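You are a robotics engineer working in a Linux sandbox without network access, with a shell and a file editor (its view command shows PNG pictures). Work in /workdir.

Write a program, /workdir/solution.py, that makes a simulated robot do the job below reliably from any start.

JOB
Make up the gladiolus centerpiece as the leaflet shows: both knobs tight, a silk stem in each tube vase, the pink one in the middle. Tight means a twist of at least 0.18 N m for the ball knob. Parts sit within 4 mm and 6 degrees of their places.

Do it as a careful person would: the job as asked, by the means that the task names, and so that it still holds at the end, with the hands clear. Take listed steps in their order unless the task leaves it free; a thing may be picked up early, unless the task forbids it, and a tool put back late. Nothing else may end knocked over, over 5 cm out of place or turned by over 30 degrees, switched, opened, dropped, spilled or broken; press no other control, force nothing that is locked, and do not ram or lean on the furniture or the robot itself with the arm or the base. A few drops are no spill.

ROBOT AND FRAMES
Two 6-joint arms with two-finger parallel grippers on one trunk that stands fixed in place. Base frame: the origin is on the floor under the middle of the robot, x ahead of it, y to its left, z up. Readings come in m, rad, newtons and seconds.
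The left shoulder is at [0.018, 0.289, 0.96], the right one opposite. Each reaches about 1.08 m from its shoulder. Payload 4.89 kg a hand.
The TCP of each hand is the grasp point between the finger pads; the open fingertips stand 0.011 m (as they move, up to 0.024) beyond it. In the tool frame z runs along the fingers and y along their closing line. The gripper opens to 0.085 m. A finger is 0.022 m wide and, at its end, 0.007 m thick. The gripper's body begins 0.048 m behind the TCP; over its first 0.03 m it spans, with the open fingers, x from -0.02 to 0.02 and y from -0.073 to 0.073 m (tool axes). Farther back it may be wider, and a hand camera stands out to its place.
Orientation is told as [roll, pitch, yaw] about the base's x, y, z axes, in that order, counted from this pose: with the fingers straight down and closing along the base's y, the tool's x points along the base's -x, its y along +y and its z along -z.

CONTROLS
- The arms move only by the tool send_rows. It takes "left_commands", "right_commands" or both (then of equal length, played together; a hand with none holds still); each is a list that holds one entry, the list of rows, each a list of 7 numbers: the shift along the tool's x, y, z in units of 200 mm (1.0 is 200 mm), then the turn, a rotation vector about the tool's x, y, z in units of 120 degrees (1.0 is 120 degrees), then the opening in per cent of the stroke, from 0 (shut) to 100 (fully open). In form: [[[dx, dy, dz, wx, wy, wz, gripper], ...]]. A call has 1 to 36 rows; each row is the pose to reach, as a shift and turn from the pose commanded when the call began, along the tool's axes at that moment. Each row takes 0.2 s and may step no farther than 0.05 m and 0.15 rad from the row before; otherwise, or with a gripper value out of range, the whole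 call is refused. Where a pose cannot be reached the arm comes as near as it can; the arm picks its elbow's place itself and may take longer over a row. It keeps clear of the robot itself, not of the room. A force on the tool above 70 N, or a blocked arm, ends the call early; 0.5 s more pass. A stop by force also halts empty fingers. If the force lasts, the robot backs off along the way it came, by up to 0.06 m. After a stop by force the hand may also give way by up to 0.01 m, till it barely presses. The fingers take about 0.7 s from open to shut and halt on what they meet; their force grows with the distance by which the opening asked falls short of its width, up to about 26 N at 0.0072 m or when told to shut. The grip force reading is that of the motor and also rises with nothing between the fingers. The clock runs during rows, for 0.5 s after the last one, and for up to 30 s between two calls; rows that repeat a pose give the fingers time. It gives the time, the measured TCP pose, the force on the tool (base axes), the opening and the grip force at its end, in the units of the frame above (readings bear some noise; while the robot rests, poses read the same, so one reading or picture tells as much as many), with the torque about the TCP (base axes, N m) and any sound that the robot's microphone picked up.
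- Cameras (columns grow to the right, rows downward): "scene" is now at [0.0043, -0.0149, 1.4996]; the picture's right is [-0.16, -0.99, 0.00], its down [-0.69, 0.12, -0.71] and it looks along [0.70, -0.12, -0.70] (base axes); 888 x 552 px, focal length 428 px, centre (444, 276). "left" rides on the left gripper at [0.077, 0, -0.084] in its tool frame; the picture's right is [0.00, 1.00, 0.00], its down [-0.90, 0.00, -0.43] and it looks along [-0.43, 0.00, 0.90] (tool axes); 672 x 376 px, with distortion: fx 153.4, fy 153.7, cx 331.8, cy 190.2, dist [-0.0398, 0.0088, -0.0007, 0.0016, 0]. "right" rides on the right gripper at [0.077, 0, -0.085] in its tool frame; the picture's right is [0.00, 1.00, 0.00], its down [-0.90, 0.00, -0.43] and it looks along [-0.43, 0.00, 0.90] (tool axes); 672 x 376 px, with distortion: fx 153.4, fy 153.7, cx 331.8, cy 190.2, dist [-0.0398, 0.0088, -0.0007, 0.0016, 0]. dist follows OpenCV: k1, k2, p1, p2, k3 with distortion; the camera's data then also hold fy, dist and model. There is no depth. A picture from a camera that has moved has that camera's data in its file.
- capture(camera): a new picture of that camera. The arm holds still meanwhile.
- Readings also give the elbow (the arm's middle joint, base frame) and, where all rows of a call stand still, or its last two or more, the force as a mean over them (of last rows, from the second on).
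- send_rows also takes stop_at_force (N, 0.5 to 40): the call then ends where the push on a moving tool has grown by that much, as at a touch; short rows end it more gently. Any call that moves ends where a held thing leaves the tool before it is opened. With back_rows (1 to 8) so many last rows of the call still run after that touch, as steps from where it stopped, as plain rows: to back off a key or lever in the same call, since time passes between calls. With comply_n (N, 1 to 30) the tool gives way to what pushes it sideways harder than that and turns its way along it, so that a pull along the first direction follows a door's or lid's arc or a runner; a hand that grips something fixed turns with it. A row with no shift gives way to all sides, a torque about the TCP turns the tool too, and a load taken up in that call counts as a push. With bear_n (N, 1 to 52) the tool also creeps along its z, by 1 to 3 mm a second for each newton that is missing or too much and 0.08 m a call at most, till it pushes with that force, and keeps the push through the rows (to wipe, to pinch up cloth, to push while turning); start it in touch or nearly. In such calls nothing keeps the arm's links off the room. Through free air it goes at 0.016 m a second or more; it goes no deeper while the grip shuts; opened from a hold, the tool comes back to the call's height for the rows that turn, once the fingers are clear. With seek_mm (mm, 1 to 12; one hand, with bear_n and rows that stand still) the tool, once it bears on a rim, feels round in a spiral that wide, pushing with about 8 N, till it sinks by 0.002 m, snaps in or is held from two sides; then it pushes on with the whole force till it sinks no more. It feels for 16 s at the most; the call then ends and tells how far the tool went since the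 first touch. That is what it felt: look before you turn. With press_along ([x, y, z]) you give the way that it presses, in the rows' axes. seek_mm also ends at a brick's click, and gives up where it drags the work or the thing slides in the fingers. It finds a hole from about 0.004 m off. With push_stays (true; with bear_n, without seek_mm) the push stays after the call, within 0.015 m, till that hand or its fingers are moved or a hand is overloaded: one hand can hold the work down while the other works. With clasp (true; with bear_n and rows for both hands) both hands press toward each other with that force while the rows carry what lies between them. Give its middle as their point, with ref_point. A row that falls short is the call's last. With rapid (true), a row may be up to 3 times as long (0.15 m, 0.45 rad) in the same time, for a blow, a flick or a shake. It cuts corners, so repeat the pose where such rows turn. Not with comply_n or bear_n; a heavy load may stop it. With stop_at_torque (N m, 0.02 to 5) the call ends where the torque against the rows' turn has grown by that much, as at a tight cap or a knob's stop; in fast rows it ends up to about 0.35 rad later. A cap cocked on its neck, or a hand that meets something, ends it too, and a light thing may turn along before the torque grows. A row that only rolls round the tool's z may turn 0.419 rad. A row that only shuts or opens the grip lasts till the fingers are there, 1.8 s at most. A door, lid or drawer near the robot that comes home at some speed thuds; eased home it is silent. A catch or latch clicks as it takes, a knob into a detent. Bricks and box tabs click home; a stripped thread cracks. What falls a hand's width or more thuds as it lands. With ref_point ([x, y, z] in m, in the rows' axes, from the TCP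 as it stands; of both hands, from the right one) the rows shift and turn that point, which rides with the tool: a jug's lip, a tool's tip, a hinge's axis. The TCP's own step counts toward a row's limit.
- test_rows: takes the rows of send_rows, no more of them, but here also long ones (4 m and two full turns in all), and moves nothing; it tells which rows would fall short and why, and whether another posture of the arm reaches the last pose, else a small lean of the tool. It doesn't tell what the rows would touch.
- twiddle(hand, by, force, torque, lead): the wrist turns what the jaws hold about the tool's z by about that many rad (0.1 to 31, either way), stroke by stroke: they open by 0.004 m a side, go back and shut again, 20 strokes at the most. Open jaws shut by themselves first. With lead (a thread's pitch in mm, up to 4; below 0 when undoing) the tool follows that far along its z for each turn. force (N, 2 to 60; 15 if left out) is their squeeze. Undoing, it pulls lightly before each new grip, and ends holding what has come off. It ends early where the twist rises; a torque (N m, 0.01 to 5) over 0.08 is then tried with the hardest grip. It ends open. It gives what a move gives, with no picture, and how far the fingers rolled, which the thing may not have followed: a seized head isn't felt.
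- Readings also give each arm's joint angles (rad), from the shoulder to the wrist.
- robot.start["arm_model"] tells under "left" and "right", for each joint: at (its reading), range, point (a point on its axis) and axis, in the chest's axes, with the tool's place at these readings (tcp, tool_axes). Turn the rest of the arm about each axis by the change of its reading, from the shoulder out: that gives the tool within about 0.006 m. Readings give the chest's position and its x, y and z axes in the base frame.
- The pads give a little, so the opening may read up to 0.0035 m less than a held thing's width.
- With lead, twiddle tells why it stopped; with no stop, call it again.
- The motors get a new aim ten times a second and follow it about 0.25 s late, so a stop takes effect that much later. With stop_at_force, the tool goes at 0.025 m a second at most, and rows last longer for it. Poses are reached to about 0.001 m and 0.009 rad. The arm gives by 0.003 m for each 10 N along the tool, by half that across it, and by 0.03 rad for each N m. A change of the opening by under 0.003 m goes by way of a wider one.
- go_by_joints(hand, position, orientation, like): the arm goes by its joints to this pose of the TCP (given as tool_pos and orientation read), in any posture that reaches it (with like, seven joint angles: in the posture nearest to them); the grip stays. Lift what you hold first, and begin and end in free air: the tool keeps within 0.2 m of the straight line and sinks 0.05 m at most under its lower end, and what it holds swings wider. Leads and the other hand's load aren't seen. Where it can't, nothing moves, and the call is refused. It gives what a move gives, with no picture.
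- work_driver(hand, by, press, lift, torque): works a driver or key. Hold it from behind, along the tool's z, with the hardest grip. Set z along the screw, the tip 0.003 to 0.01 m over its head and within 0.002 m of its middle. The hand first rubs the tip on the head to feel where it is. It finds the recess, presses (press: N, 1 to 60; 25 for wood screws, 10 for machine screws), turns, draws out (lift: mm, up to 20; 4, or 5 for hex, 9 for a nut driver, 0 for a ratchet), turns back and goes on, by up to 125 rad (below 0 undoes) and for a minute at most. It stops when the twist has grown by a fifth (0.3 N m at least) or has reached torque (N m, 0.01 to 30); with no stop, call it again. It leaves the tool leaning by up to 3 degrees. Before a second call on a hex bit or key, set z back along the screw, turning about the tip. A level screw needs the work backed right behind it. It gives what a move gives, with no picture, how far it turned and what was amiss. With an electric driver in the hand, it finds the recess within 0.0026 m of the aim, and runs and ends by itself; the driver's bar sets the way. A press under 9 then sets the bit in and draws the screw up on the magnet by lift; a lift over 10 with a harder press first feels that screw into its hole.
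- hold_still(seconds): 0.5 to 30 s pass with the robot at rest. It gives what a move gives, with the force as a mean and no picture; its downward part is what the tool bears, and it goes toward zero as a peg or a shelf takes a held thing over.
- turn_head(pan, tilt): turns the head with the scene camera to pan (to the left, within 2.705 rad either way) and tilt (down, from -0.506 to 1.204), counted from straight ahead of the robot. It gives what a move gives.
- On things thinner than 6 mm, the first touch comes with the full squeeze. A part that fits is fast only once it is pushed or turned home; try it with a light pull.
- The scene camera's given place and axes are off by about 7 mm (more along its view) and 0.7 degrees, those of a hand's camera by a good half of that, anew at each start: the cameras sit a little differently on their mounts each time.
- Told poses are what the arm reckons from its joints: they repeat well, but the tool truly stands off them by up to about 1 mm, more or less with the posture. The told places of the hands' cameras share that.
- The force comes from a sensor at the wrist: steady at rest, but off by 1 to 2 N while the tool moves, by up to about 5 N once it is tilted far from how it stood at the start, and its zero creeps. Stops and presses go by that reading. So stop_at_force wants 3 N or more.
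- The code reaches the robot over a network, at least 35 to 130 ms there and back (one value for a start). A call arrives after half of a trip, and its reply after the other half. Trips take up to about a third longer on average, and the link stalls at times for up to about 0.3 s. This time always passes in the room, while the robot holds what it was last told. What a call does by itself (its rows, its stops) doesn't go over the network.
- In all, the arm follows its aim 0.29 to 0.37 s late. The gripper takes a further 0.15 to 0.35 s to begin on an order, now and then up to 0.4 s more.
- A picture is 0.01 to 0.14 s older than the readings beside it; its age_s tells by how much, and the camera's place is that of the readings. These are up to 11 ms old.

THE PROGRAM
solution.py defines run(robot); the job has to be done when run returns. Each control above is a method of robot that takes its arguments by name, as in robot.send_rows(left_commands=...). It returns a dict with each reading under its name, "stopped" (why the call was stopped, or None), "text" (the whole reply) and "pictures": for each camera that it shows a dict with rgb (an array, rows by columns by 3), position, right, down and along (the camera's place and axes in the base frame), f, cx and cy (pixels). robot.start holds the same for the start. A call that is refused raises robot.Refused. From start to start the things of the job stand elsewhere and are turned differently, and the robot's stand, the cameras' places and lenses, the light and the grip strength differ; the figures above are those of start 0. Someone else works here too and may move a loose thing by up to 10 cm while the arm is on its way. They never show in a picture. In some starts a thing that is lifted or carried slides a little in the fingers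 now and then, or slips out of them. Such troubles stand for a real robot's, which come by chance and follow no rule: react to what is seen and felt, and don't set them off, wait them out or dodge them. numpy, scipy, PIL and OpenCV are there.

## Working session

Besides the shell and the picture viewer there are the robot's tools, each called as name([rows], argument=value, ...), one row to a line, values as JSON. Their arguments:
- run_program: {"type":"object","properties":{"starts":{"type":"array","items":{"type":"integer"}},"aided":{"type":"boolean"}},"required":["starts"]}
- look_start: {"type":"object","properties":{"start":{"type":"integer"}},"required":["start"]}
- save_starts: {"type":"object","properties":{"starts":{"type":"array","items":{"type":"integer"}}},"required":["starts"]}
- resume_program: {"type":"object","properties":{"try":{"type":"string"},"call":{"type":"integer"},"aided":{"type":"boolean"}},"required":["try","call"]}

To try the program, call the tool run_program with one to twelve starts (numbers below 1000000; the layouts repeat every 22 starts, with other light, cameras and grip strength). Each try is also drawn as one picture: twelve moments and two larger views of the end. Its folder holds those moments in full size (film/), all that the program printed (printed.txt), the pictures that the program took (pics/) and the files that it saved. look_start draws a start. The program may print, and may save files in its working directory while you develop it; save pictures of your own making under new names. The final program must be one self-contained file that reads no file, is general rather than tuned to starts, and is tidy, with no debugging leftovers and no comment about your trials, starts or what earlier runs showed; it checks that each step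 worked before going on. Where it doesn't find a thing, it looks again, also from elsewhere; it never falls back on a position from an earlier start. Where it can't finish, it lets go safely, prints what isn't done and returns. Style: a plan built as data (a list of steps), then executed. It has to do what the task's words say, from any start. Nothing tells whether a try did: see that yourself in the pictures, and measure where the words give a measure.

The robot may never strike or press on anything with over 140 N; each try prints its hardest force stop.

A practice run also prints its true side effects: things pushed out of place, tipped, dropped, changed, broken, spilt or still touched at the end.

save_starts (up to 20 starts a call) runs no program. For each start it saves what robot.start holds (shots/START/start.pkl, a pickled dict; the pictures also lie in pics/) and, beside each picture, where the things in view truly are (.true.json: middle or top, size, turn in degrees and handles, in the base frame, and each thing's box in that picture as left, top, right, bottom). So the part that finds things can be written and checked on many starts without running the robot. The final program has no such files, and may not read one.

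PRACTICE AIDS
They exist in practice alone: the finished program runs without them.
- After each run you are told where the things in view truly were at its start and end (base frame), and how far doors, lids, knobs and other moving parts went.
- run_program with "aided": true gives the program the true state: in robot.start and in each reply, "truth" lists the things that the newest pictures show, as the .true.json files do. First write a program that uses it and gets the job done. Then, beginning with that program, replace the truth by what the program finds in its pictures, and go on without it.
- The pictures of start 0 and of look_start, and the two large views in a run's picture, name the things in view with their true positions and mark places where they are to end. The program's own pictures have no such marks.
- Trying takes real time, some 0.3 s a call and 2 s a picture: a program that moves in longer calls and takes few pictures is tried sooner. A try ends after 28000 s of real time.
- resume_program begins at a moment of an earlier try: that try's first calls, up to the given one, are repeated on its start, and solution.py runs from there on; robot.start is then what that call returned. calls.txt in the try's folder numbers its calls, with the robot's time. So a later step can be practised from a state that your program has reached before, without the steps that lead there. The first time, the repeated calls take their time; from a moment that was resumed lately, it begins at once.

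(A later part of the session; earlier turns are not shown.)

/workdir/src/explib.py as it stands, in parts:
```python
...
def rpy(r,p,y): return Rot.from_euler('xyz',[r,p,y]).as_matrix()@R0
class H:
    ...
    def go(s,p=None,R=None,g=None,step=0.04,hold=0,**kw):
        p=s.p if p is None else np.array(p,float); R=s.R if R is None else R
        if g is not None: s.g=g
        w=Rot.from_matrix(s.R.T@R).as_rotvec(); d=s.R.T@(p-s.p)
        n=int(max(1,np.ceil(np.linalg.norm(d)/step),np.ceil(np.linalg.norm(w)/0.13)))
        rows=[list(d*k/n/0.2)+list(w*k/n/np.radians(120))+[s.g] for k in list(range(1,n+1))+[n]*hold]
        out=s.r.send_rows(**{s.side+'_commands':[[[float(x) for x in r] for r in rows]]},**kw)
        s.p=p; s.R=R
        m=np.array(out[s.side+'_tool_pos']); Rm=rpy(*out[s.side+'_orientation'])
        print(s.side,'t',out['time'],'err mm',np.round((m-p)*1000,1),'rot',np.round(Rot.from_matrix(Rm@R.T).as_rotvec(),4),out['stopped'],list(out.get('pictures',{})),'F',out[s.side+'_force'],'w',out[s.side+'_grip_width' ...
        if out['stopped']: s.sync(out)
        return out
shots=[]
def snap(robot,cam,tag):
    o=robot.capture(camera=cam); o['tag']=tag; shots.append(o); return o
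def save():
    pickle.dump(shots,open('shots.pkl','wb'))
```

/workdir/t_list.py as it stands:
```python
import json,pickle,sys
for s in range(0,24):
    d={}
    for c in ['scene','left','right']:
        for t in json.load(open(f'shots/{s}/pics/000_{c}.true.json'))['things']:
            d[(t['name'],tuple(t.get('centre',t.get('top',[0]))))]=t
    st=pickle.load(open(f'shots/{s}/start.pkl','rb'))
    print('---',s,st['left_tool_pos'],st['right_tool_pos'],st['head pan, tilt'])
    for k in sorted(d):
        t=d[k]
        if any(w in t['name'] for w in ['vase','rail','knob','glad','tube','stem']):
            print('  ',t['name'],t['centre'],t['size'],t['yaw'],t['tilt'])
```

View /workdir/v/a0.png

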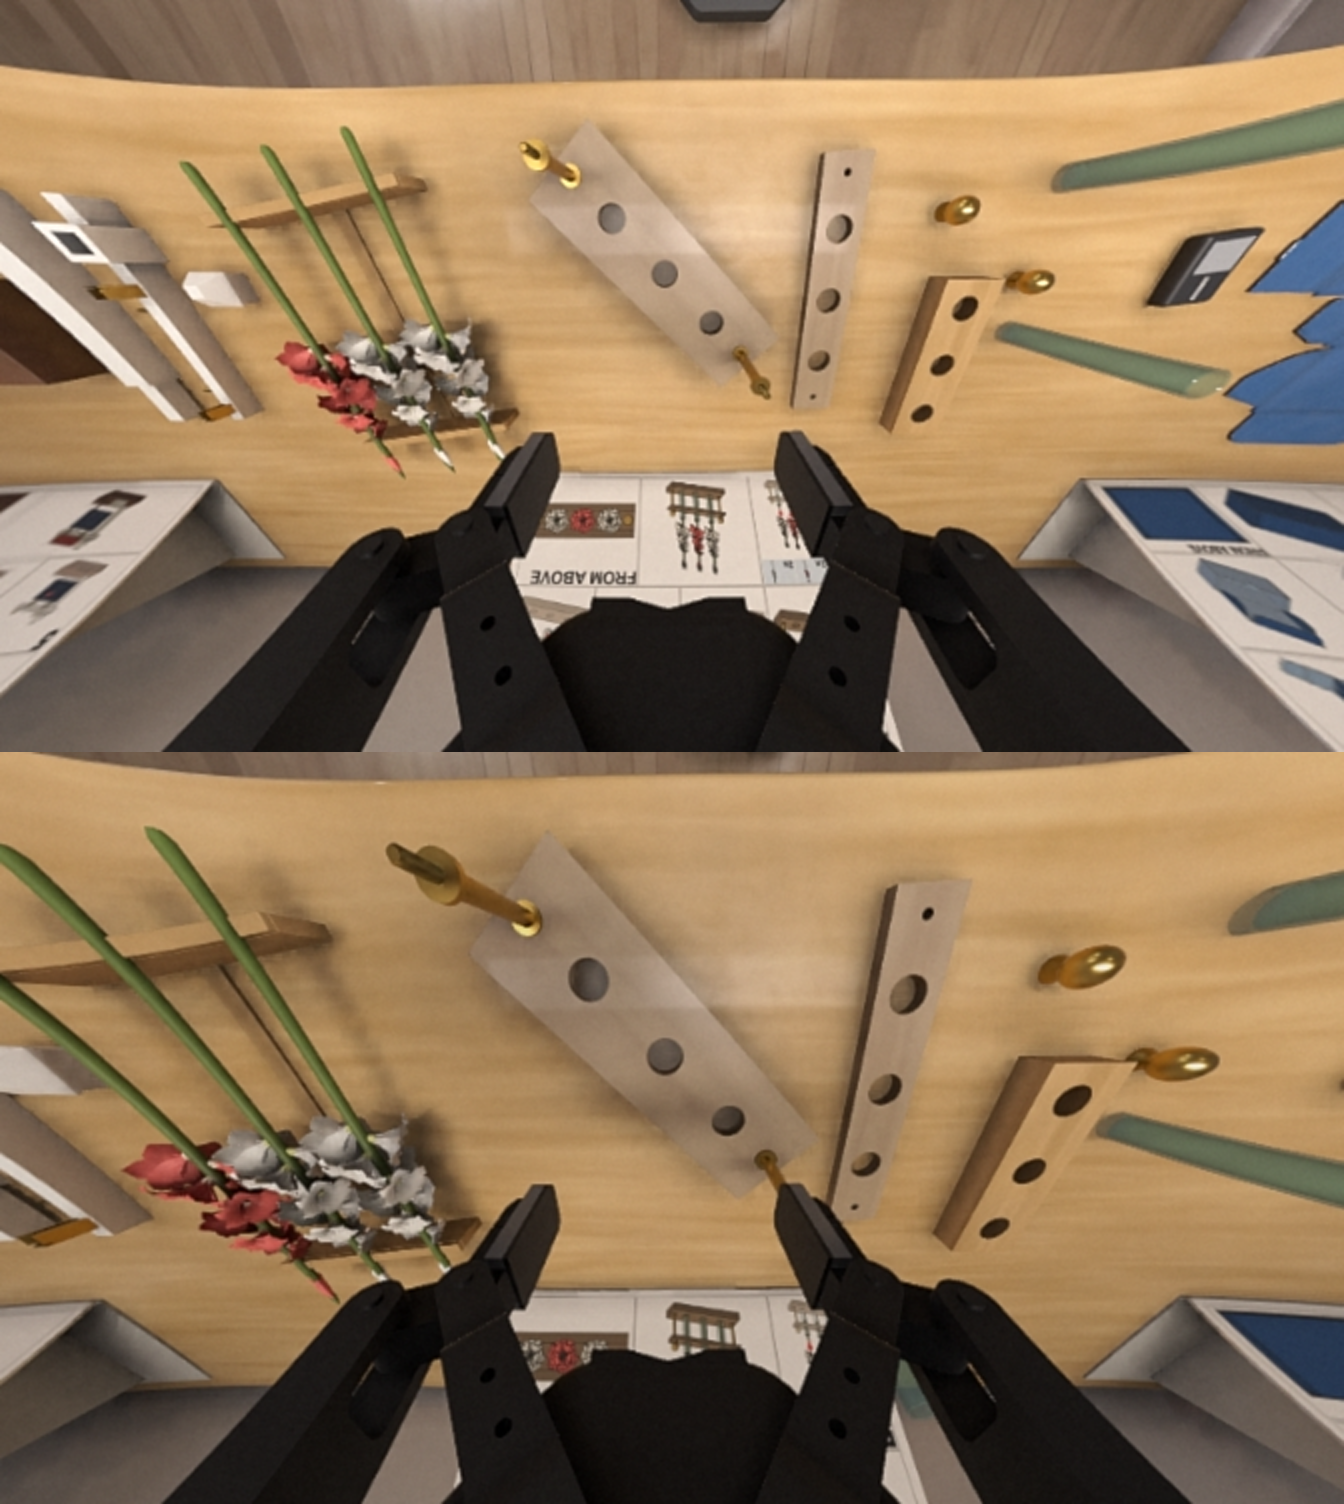

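View /workdir/v/a2.png

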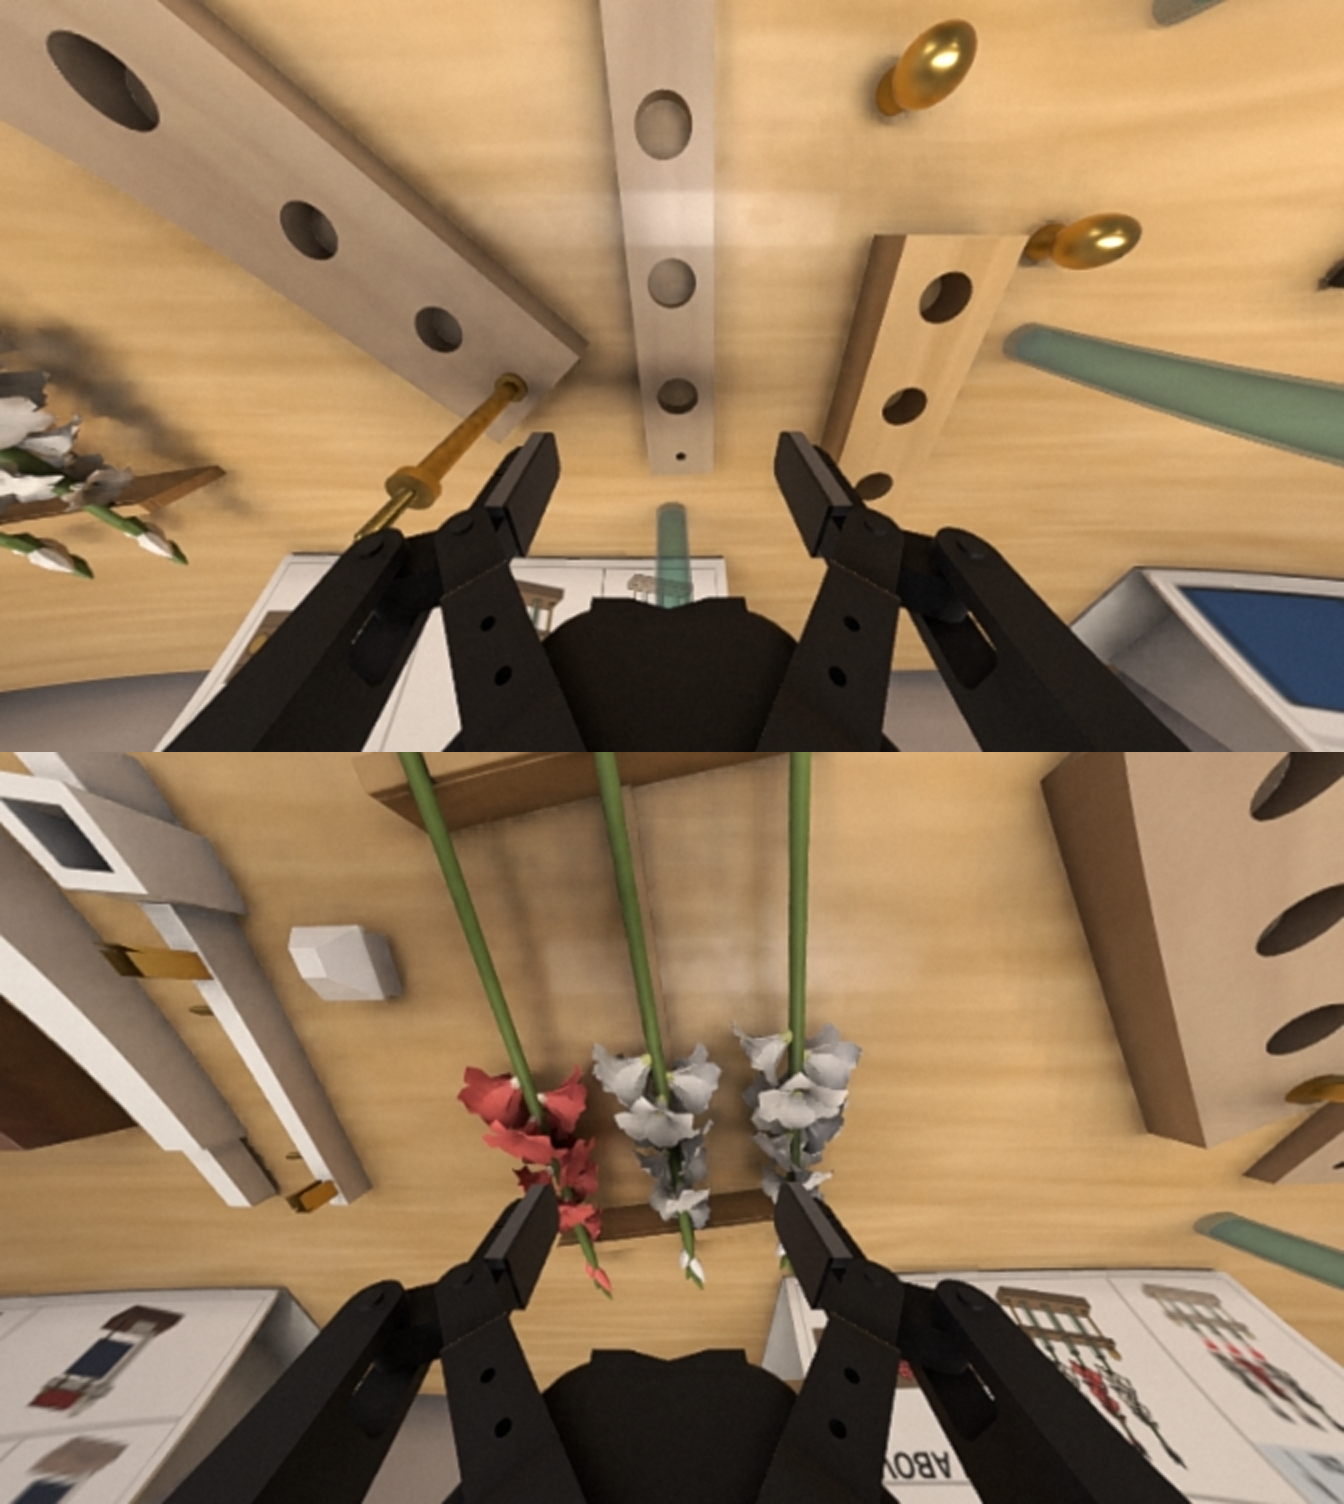

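View /workdir/v/a4.png

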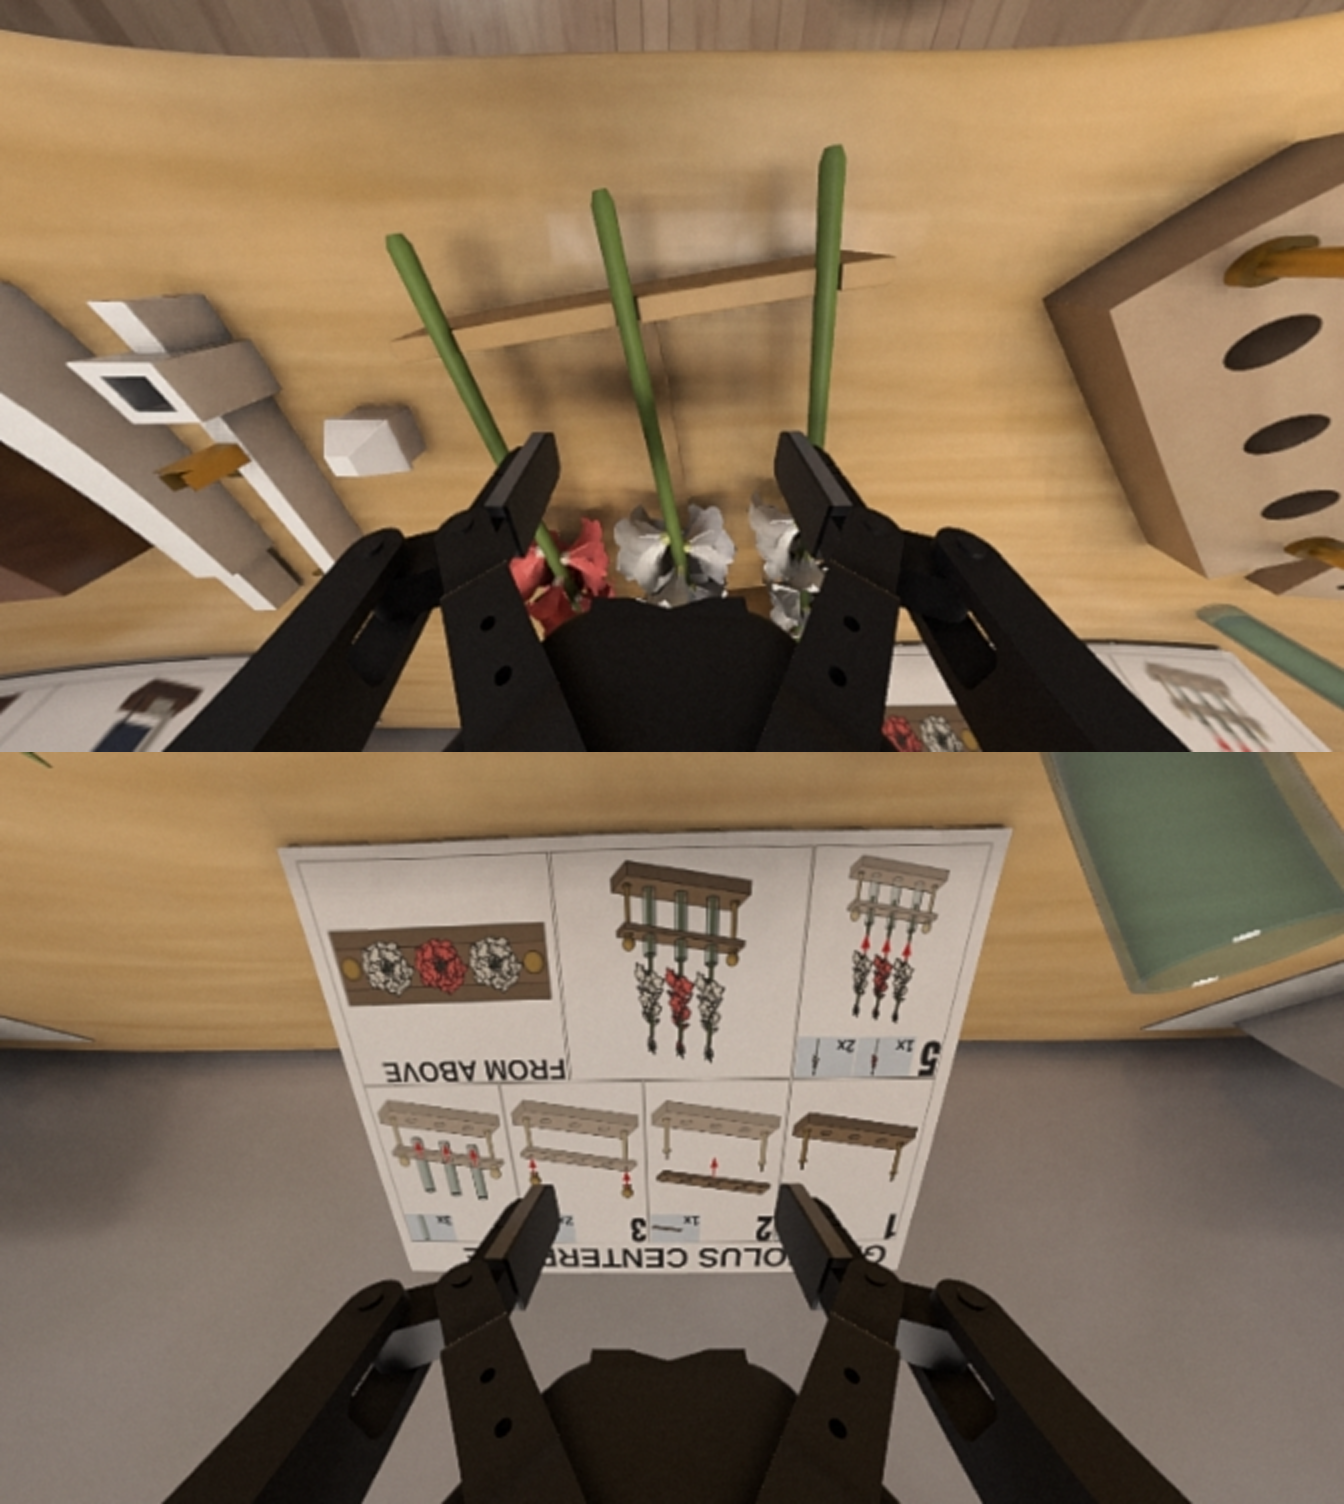

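View /workdir/v/a6.png

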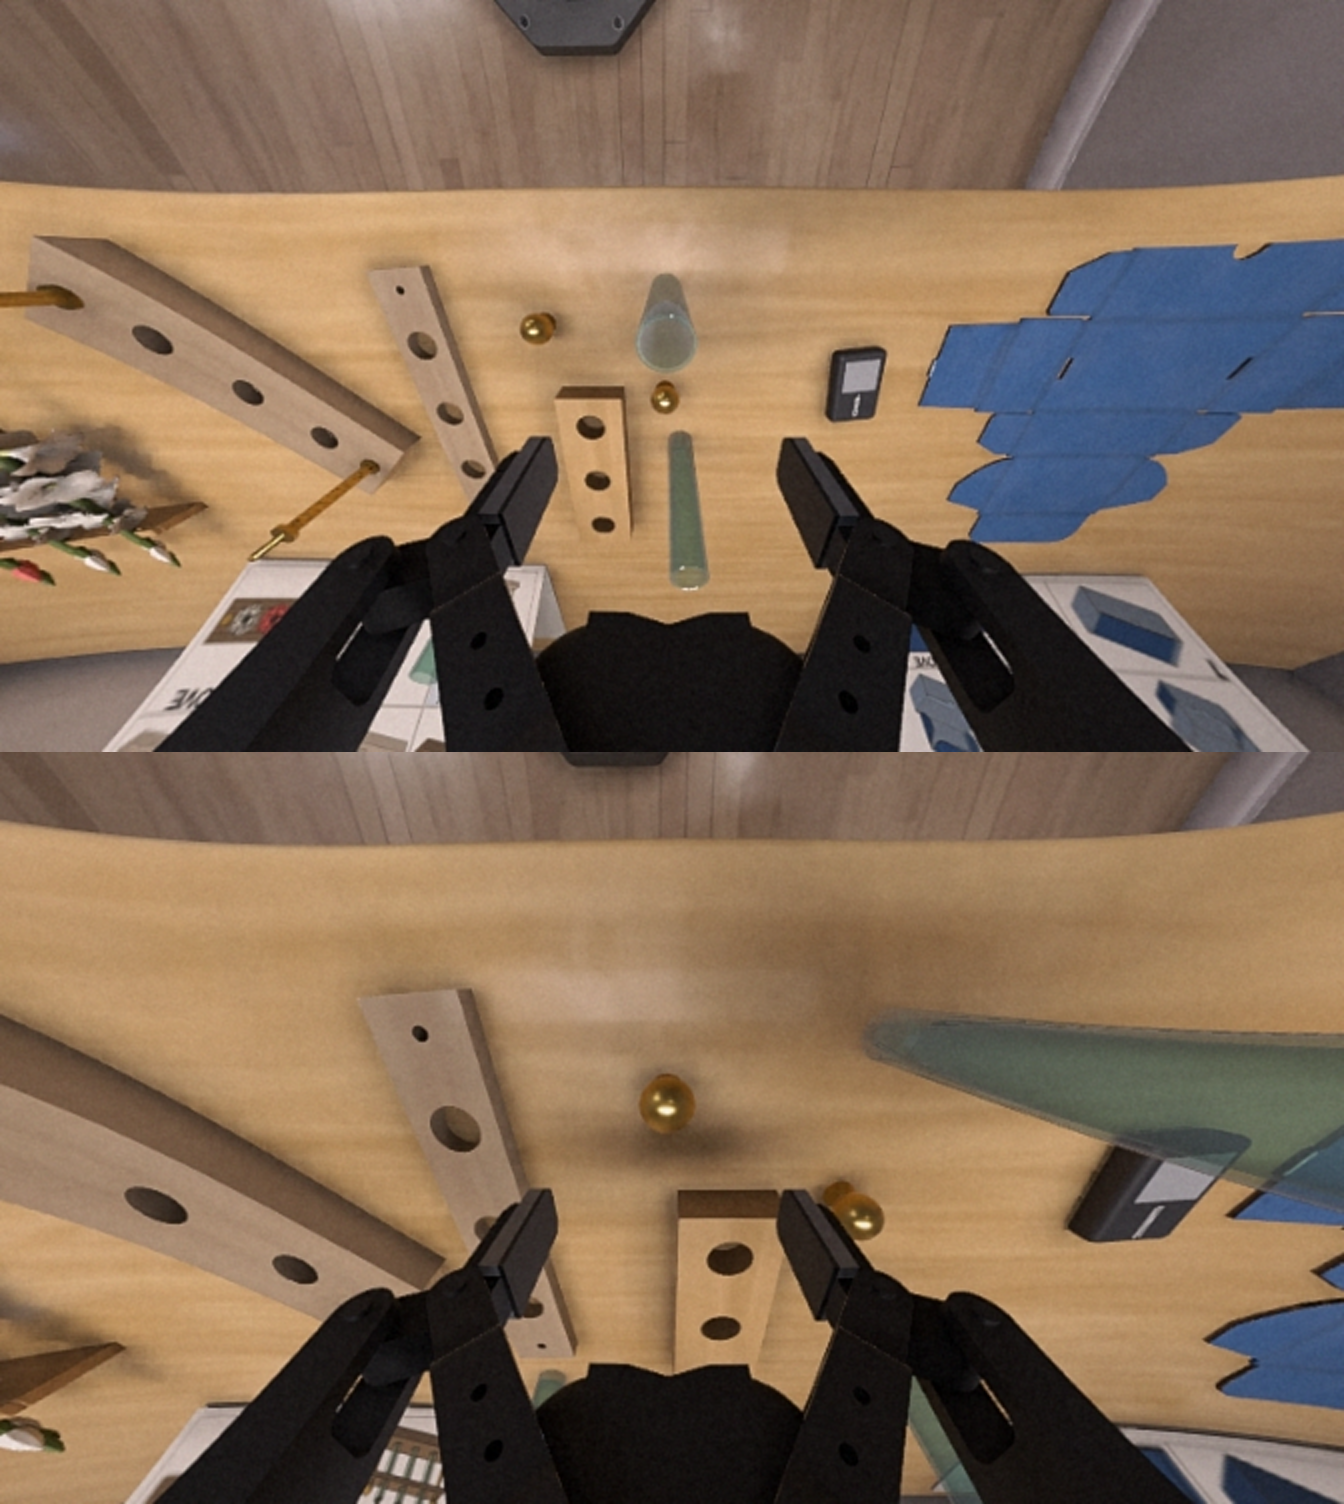

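```bash
cd /workdir; cat > devcam.py <<'E'
import numpy as np, cv2, pickle
class Cam:
    def __init__(s,p):
        s.rgb=p['rgb']; s.o=np.array(p['position'],float); s.R=np.array([p['right'],p['down'],p['along']],float).T
        s.f=np.array([p['f'],p.get('fy',p['f'])]); s.c=np.array([p['cx'],p['cy']]); s.d=np.array(p.get('dist',np.zeros(5)))
    def proj(s,P):
        q=(np.asarray(P)-s.o)@s.R; x=q[...,0]/q[...,2]; y=q[...,1]/q[...,2]; r=x*x+y*y
        k1,k2,p1,p2,k3=s.d; m=1+r*(k1+r*(k2+r*k3))
        return np.stack([x*m+2*p1*x*y+p2*(r+2*x*x),y*m+p1*(r+2*y*y)+2*p2*x*y],-1)*s.f+s.c
    def plane(s,o,u,v,ru,rv,res):
        a=np.arange(ru[0],ru[1],res); b=np.arange(rv[0],rv[1],res)
        P=np.array(o)+a[None,:,None]*np.array(u)+b[:,None,None]*np.array(v)
        uv=s.proj(P).astype(np.float32)
        im=cv2.remap(s.rgb,uv[...,0],uv[...,1],cv2.INTER_CUBIC)[:,:,::-1].copy()
        return im
def grid(im,ru,rv,res,st=0.01):
    for a in np.arange(np.ceil(ru[0]/st),ru[1]/st):
        x=int(round((a*st-ru[0])/res)); cv2.line(im,(x,0),(x,12 if a%5 else im.shape[0]),(255,0,0),1)
        if a%2==0: cv2.putText(im,str(int(round(a*st*1000))),(x-10,24),0,0.35,(0,0,255),1)
    for b in np.arange(np.ceil(rv[0]/st),rv[1]/st):
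        y=int(round((b*st-rv[0])/res)); cv2.line(im,(0,y),(12 if b%5 else im.shape[1],y),(255,0,0),1)
        cv2.putText(im,str(int(round(b*st*1000))),(14,y+4),0,0.35,(0,0,255),1)
    return im
def load(run):
    return [Cam(list(s['pictures'].values())[0]) for s in pickle.load(open(f'runs/{run}/shots.pkl','rb'))]
E
python3 -c "
from devcam import *
C=load('004_start1')
def d(a): a=np.radians(a); return np.array([np.cos(a),np.sin(a),0]),np.array([-np.sin(a),np.cos(a),0])
ims=[]; res=0.00025; ru=(-.19,.19)
u,v=d(3)
for c in (1,2): ims.append(grid(C[c].plane([.79,.003,.752],u,v,ru,(-.03,.03),res),ru,(-.03,.03),res))
u,v=d(44)
ims.append(grid(C[2].plane([.76,-.173,.765],u,v,ru,(-.05,.05),res),ru,(-.05,.05),res))
ims.append(grid(C[7].plane([.76,-.173,.875],u,[0,0,-1],ru,(0,.14),res),ru,(0,.14),res))
cv2.imwrite('v/a.png',np.vstack(ims))
"
```

```text
(no output)
```

View /workdir/v/a.png

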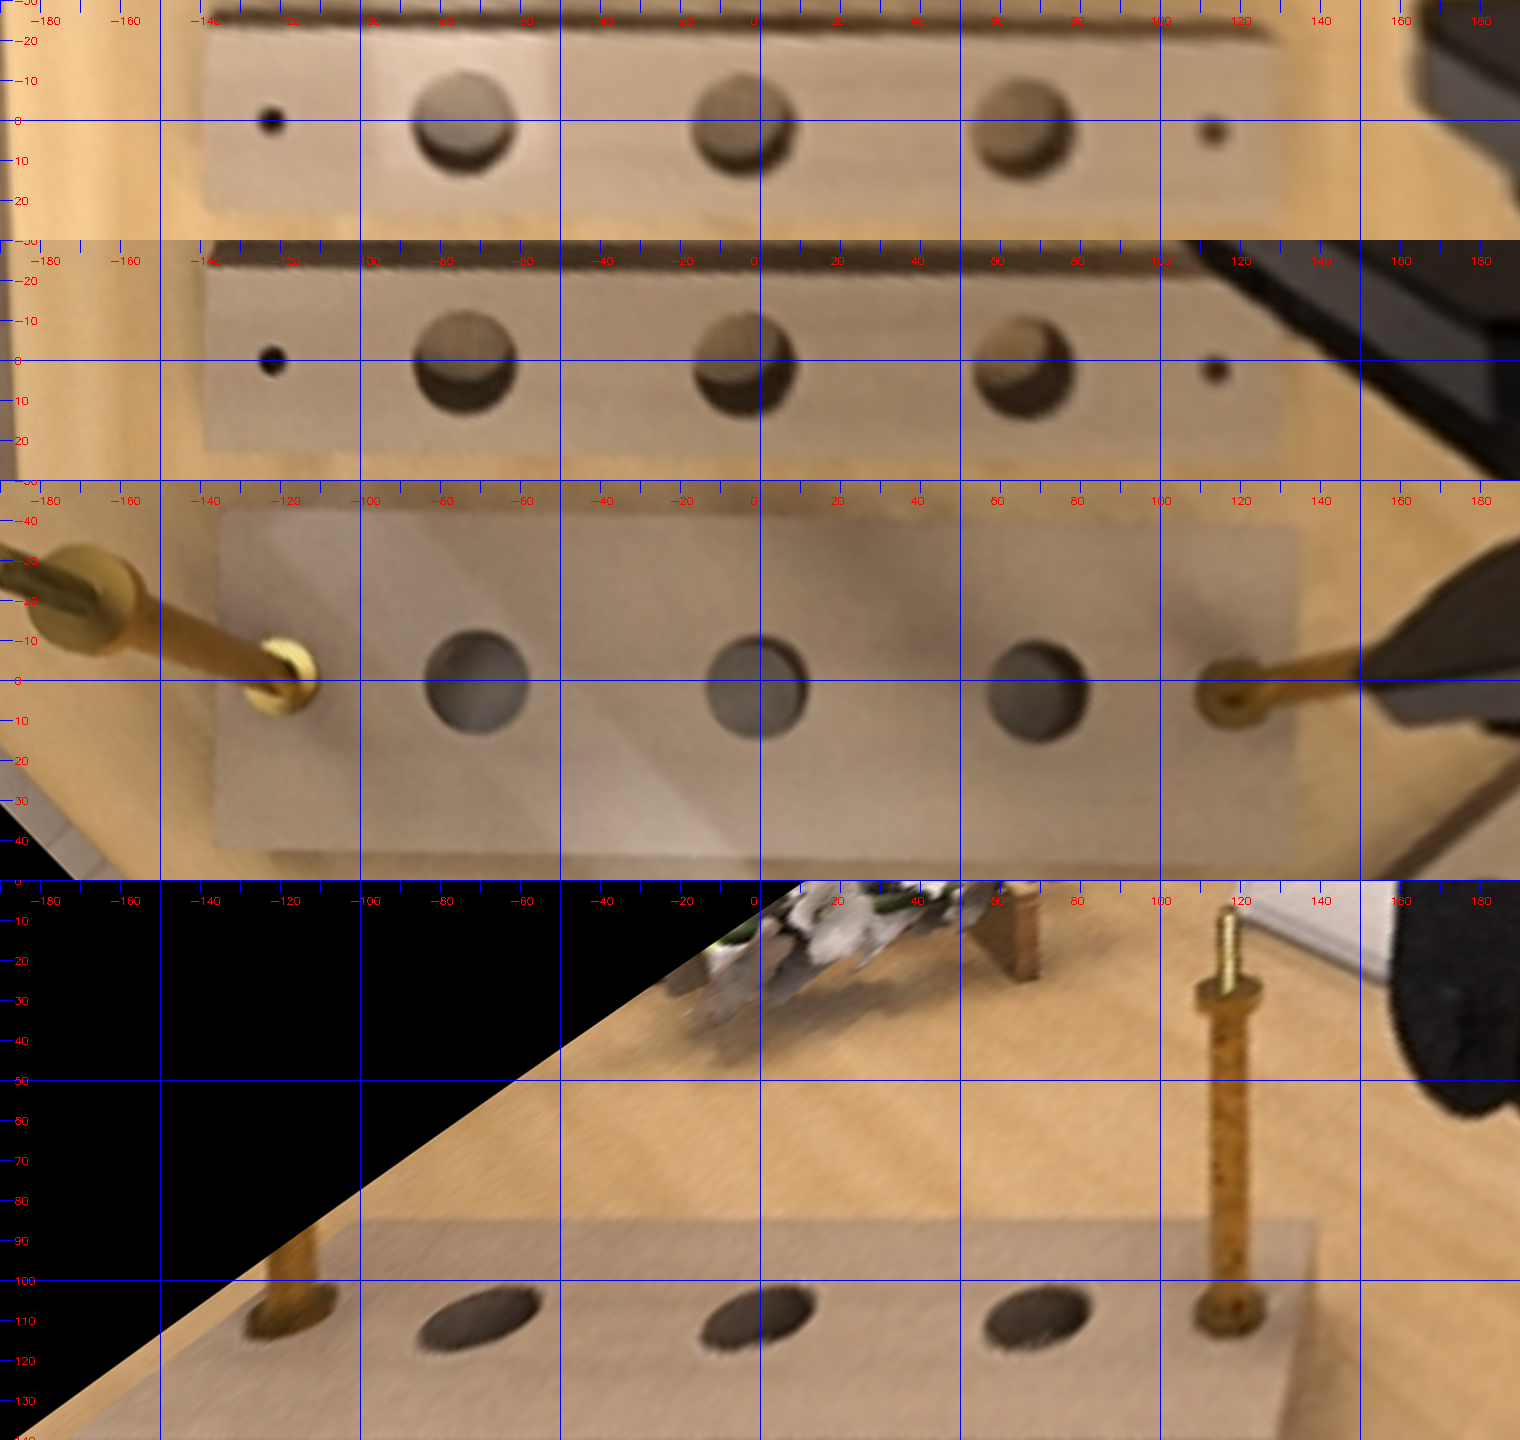

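```bash
cd /workdir
cat src/explib.py > solution.py; cat >> solution.py <<'E'
def run(robot):
    L=H(robot,'left'); R=H(robot,'right')
    L.go([0.45,0.6,1.15])
    R.go([0.7,-0.2,1.0]); R.go(hold=3); R.go(hold=3)
    for k in range(4): R.go(R.p+[0.0003,0,0])
    for k in range(4): R.go(R.p-[0.0003,0,0])
    for k in range(3): R.go(R.p+[0,0.0004,0])
    for k in range(3): R.go(R.p-[0,0.0004,0])
    for k in range(3): R.go(R.p-[0,0,0.01],step=0.004)
    for k in range(3): R.go(R.p+[0,0,0.01],step=0.004)
    for k in range(3): R.go(R=rpy(0,0,0.002*k+0.002))
    for k in range(3): R.go(R=rpy(0,0,-0.002*k+0.002))
    for p,o in [([0.80,-0.12,0.93],(0,0,0)),([0.76,-0.05,0.93],(0,0,1.5)),([0.76,-0.15,0.93],(0,0,-1.5)),([0.70,-0.1,0.93],(0,0,-2.4)),([0.70,-0.1,0.93],(0,0,0)),([0.76,-0.1,0.93],(0,-0.6,0.4))]:
        R.go(p,rpy(*o),hold=2); snap(robot,'right','cal')
    R.go([0.6,-0.1,1.0],rpy(0,0,1.57))
    L.go([0.55,0.25,1.1],rpy(0,0,0))
    L.go([0.6,0.13,1.03],rpy(0,-1.0,-1.57))
    for g in (100,50,0):
        R.go(g=g); snap(robot,'left','grip')
    R.go(R=rpy(0,0,0)); snap(robot,'left','grip')
    snap(robot,'scene','s')
    print(robot.test_rows(right_commands=[[[-2,0,0,0,0,0,0]]]))
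    save()
E
```

```text
(no output)
```

run_program(starts=[1])

```text
start 1: the program ran to its end; ended at 71 s after 55 calls; force stops 0; side effects: none; picture: runs/005_start1/film.png
truly, at the start (base frame, m): vase stand base middle [0.76, -0.173, 0.804], turned 44.0 degrees; top rail middle [0.79, 0.003, 0.746], turned 3.0 degrees; tube vase middle [0.674, 0.214, 0.812], turned 87.0 degrees; silk gladiolus middle [0.827, -0.484, 0.776], turned -81.0 degrees; tube vase middle [0.827, 0.229, 0.812], turned 173.0 degrees; silk gladiolus middle [0.839, -0.558, 0.776], turned -81.0 degrees; tube vase middle [0.975, 0.004, 0.812], turned -166.0 degrees; silk gladiolus middle [0.816, -0.41, 0.776], turned -81.0 degrees; ball knob middle [0.769, 0.214, 0.757], turned -154.0 degrees; ball knob middle [0.703, 0.108, 0.757], turned -91.0 degrees; garage door remote middle [0.76, 0.39, 0.748], turned 7.0 degrees; blue mailer right inner wall middle [0.745, 0.493, 0.741], turned to -0.0 degrees (shut 90.0, open 0.0); blue mailer right wall top middle [0.745, 0.525, 0.741], turned to -0.0 degrees (shut 90.0, open 0.0); blue mailer right front ear middle [0.671, 0.57, 0.741], turned to -0.0 degrees (shut 90.0, open 0.0); blue mailer right outer wall middle [0.745, 0.557, 0.741], turned to -0.0 degrees (shut 90.0, open 0.0); tube holder middle [0.86, 0.145, 0.753], turned -90.0 degrees
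truly, at the end (base frame, m): vase stand base middle [0.76, -0.173, 0.804], turned 44.0 degrees; top rail middle [0.79, 0.003, 0.746], turned 3.0 degrees; tube vase middle [0.674, 0.214, 0.812], turned 87.0 degrees; silk gladiolus middle [0.827, -0.484, 0.776], turned -81.0 degrees; tube vase middle [0.827, 0.229, 0.812], turned 173.0 degrees; silk gladiolus middle [0.839, -0.558, 0.776], turned -81.0 degrees; tube vase middle [0.975, 0.004, 0.812], turned -166.0 degrees; silk gladiolus middle [0.816, -0.41, 0.776], turned -81.0 degrees; ball knob middle [0.769, 0.214, 0.757], turned -154.0 degrees; ball knob middle [0.703, 0.108, 0.757], turned -91.0 degrees; tube holder middle [0.86, 0.145, 0.753], turned -90.0 degrees; garage door remote middle [0.76, 0.39, 0.748], turned 7.0 degrees
truly, parts that move: blue mailer right inner wall turns from 90 (shut) to 0 (open) degrees: -0 at the start, -0 to -0 on the way, -0 at the end; blue mailer right wall top turns from 90 (shut) to 0 (open) degrees: -0 at the start, -0 to -0 on the way, -0 at the end; blue mailer right front ear turns from 90 (shut) to 0 (open) degrees: -0 at the start, -0 to -0 on the way, -0 at the end; blue mailer right outer wall turns from 90 (shut) to 0 (open) degrees: -0 at the start, -0 to -0 on the way, -0 at the end
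0851
right t 24.3 err mm [0.  0.1 0.4] rot [ 0.    -0.002  0.   ] None [] F [0.5, 0.0, -0.3] w 0.0851
right t 25.6 err mm [ 0.1  0.2 -0.4] rot [0. 0. 0.] None [] F [-0.2, -0.2, -0.2] w 0.0851
right t 26.9 err mm [ 0.5  0.3 -0.3] rot [0. 0. 0.] None [] F [0.6, 0.5, -0.7] w 0.0851
right t 27.8 err mm [ 0.5  0.3 -0.1] rot [0. 0. 0.] None [] F [0.7, 0.3, -0.3] w 0.0851
right t 28.6 err mm [ 0.5  0.3 -0.1] rot [ 0.     0.    -0.002] None [] F [0.6, 0.7, 0.0] w 0.0851
right t 29.5 err mm [ 0.5  0.3 -0.1] rot [ 0.     0.    -0.004] None [] F [0.8, 0.4, 0.1] w 0.0851
right t 30.3 err mm [ 0.5  0.3 -0.1] rot [0. 0. 0.] None [] F [0.7, 0.5, 0.0] w 0.0851
right t 31.2 err mm [ 0.5  0.3 -0.1] rot [0.    0.    0.002] None [] F [0.7, 0.5, 0.0] w 0.0851
right t 32.0 err mm [ 0.5  0.3 -0.1] rot [0.    0.    0.004] None [] F [0.2, 0.4, 0.0] w 0.0851
right t 33.9 err mm [ 0.2 -0.2 -0.3] rot [0. 0. 0.] None [] F [0.0, 0.1, -0.3] w 0.0851
right t 37.5 err mm [-0.1  0.  -0.1] rot [-0.0021 -0.0019 -0.003 ] None [] F [0.2, -0.3, -0.1] w 0.0851
right t 43.4 err mm [-0.1  0.  -0.1] rot [ 0.0001 -0.002   0.003 ] None [] F [0.0, 0.3, 0.1] w 0.0851
right t 46.0 err mm [ 0.5 -0.1 -0.2] rot [-0.0028  0.0001 -0.003 ] None [] F [0.0, 0.0, 0.2] w 0.0851
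right t 50.9 err mm [ 0.4 -0.1 -0.2] rot [ 0.003 -0.002 -0.007] None [] F [-0.1, 0.3, 0.4] w 0.0851
right t 53.3 err mm [ 0.6  0.3 -0.4] rot [-0.0012  0.0028 -0.001 ] None [] F [-2.7, 0.2, 1.4] w 0.0851
right t 56.1 err mm [0.  0.5 0. ] rot [-0.002 -0.     0.003] None [] F [0.3, 0.1, 0.1] w 0.0851
left t 59.6 err mm [-0.4  1.7  0.8] rot [0. 0. 0.] None [] F [0.1, -0.8, 0.0] w 0.0851
left t 63.1 err mm [-0.1  1.2  0.8] rot [-0.005  -0.0038  0.0039] None [] F [2.2, -1.3, 2.9] w 0.0851
right t 63.9 err mm [ 0.2  0.3 -0.2] rot [-0.002  0.002  0.001] None [] F [0.3, -0.3, 0.2] w 0.0851
right t 65.5 err mm [ 0.2  0.3 -0.2] rot [-0.002  0.002  0.001] None [] F [0.0, 0.0, 0.2] w 0.0426
right t 67.0 err mm [ 0.2  0.3 -0.2] rot [-0.002  0.002  0.001] None [] F [0.3, 0.0, 0.1] w 0.0
right t 70.4 err mm [0.1 0.5 0. ] rot [ 0.     0.    -0.002] None [] F [-0.1, 0.5, 0.1] w 0.0
{'stopped': None, 'text': 'right hand would fall short: row 1 (row 1: joint 3 at its end (1 is at the shoulder); short by 0.122 m and 0.0 rad; no clear posture reaches the last pose from here)', 'right hand would fall short': 'row 1 (row 1: joint 3 at its end (1 is at the shoulder); short by 0.122 m and 0.0 rad; no clear posture reaches the last pose from here)', 'pictures': {}}
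```

```bash
cd /workdir; head -22 runs/005_start1/printed.txt | cut -c1-75; python3 -c "
from devcam import *
C=load('005_start1')
ims=[]; res=0.0005
for c in (6,7,8,9):
    ims.append(grid(C[c].plane([.6,-.1,1.0],[1,0,0],[0,0,-1],(-.13,.13),(-.28,.04),res),(-.13,.13),(-.28,.04),res))
cv2.imwrite('v/a.png',np.vstack([np.hstack(ims[:2]),np.hstack(ims[2:])]))
"
python3 - <<'E'
import json,pickle
for s in range(22):
    d={}
    for k in (s,s+22):
      if k<40:
        for c in ['scene','left','right']:
            for t in json.load(open(f'/workdir/shots/{k}/pics/000_{c}.true.json'))['things']: d[t['name']]=t
    print(s,[(n,d[n].get('centre'),d[n].get('yaw')) for n in d if 'leaf' in n or 'remote' in n or 'table' in n])
E
```

```text
left t 2.5 err mm [-0.9  0.5 -0.2] rot [-0.003 -0.003 -0.002] None [] F [0.
right t 4.3 err mm [0.1 0.3 0.1] rot [-0.002  0.002  0.   ] None [] F [0.2,
right t 5.8 err mm [ 0.  -0.1 -0.1] rot [0. 0. 0.] None [] F [-0.4, 0.5, 0.
right t 7.2 err mm [ 0.  -0.1 -0.1] rot [0. 0. 0.] None [] F [0.1, 0.6, 0.0
right t 8.1 err mm [-0.3 -0.1 -0.1] rot [0. 0. 0.] None [] F [0.0, 0.5, -0.
right t 9.0 err mm [ 0.3 -0.3  0.1] rot [0. 0. 0.] None [] F [-0.5, 0.1, -0
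right t 9.8 err mm [ 0.1 -0.2  0.1] rot [0. 0. 0.] None [] F [-0.6, 0.1, -0
right t 10.7 err mm [-0.2 -0.2  0.1] rot [0. 0. 0.] None [] F [-0.3, 0.2, -
right t 11.5 err mm [ 0.1 -0.2  0.1] rot [0. 0. 0.] None [] F [-0.2, 0.3, -
right t 12.4 err mm [ 0.4 -0.2  0.1] rot [0. 0. 0.] None [] F [-0.2, 0.0, -
right t 13.3 err mm [ 0.7 -0.2  0.1] rot [0. 0. 0.] None [] F [-0.2, -0.1, 
right t 14.1 err mm [0.1 0.1 0.2] rot [0. 0. 0.] None [] F [0.4, 0.2, -0.1]
right t 15.0 err mm [ 0.1 -0.4  0.1] rot [0. 0. 0.] None [] F [0.4, 0.5, 0.
right t 15.8 err mm [ 0.2  0.3 -0.2] rot [0. 0. 0.] None [] F [0.1, 0.2, 0.
right t 16.7 err mm [ 0.2 -0.2 -0.2] rot [0. 0. 0.] None [] F [0.1, 0.6, 0.
right t 17.6 err mm [ 0.2  0.2 -0.1] rot [0. 0. 0.] None [] F [0.2, 0.5, 0.
right t 18.4 err mm [ 0.2  0.6 -0.1] rot [0. 0. 0.] None [] F [0.2, 0.7, 0.
right t 19.3 err mm [0.1 0.1 0.1] rot [ 0.     0.    -0.002] None [] F [0.3
right t 20.5 err mm [0.1 0.1 0. ] rot [0. 0. 0.] None [] F [0.0, -0.4, 0.5]
right t 21.8 err mm [0.2 0.1 0.1] rot [0. 0. 0.] None [] F [-0.1, 0.1, 0.7]
right t 23.0 err mm [ 0.4  0.2 -0.1] rot [0. 0. 0.] None [] F [-0.2, -0.5, 
right t 24.3 err mm [0.  0.1 0.4] rot [ 0.    -0.002  0.   ] None [] F [0.5
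0 [('garage door remote', [0.76, 0.34, 0.748], 7.0)]
1 [('garage door remote', [0.76, 0.39, 0.748], 7.0)]
2 [('garage door remote', [0.76, 0.44, 0.748], 7.0)]
3 [('garage door remote', [0.76, 0.34, 0.748], 7.0)]
4 [('garage door remote', [0.76, 0.54, 0.748], 7.0)]
5 [('garage door remote', [0.76, 0.49, 0.748], 7.0)]
6 [('garage door remote', [0.76, 0.34, 0.748], 7.0)]
7 [('garage door remote', [0.76, 0.44, 0.748], 7.0)]
8 [('garage door remote', [0.76, 0.34, 0.748], 7.0)]
9 [('garage door remote', [0.76, 0.34, 0.748], 7.0)]
10 [('garage door remote', [0.76, 0.49, 0.748], 7.0)]
11 [('garage door remote', [0.76, 0.49, 0.748], 7.0)]
12 [('garage door remote', [0.76, 0.34, 0.748], 7.0)]
13 [('garage door remote', [0.76, 0.39, 0.748], 7.0)]
14 [('garage door remote', [0.76, 0.44, 0.748], 7.0)]
15 [('garage door remote', [0.76, 0.34, 0.748], 7.0)]
16 [('garage door remote', [0.81, 0.39, 0.748], 7.0)]
17 [('garage door remote', [0.76, 0.49, 0.748], 7.0)]
18 []
19 [('garage door remote', [0.76, 0.44, 0.748], 7.0)]
20 [('garage door remote', [0.76, 0.44, 0.748], 7.0)]
21 [('garage door remote', [0.76, 0.44, 0.748], 7.0)]
```

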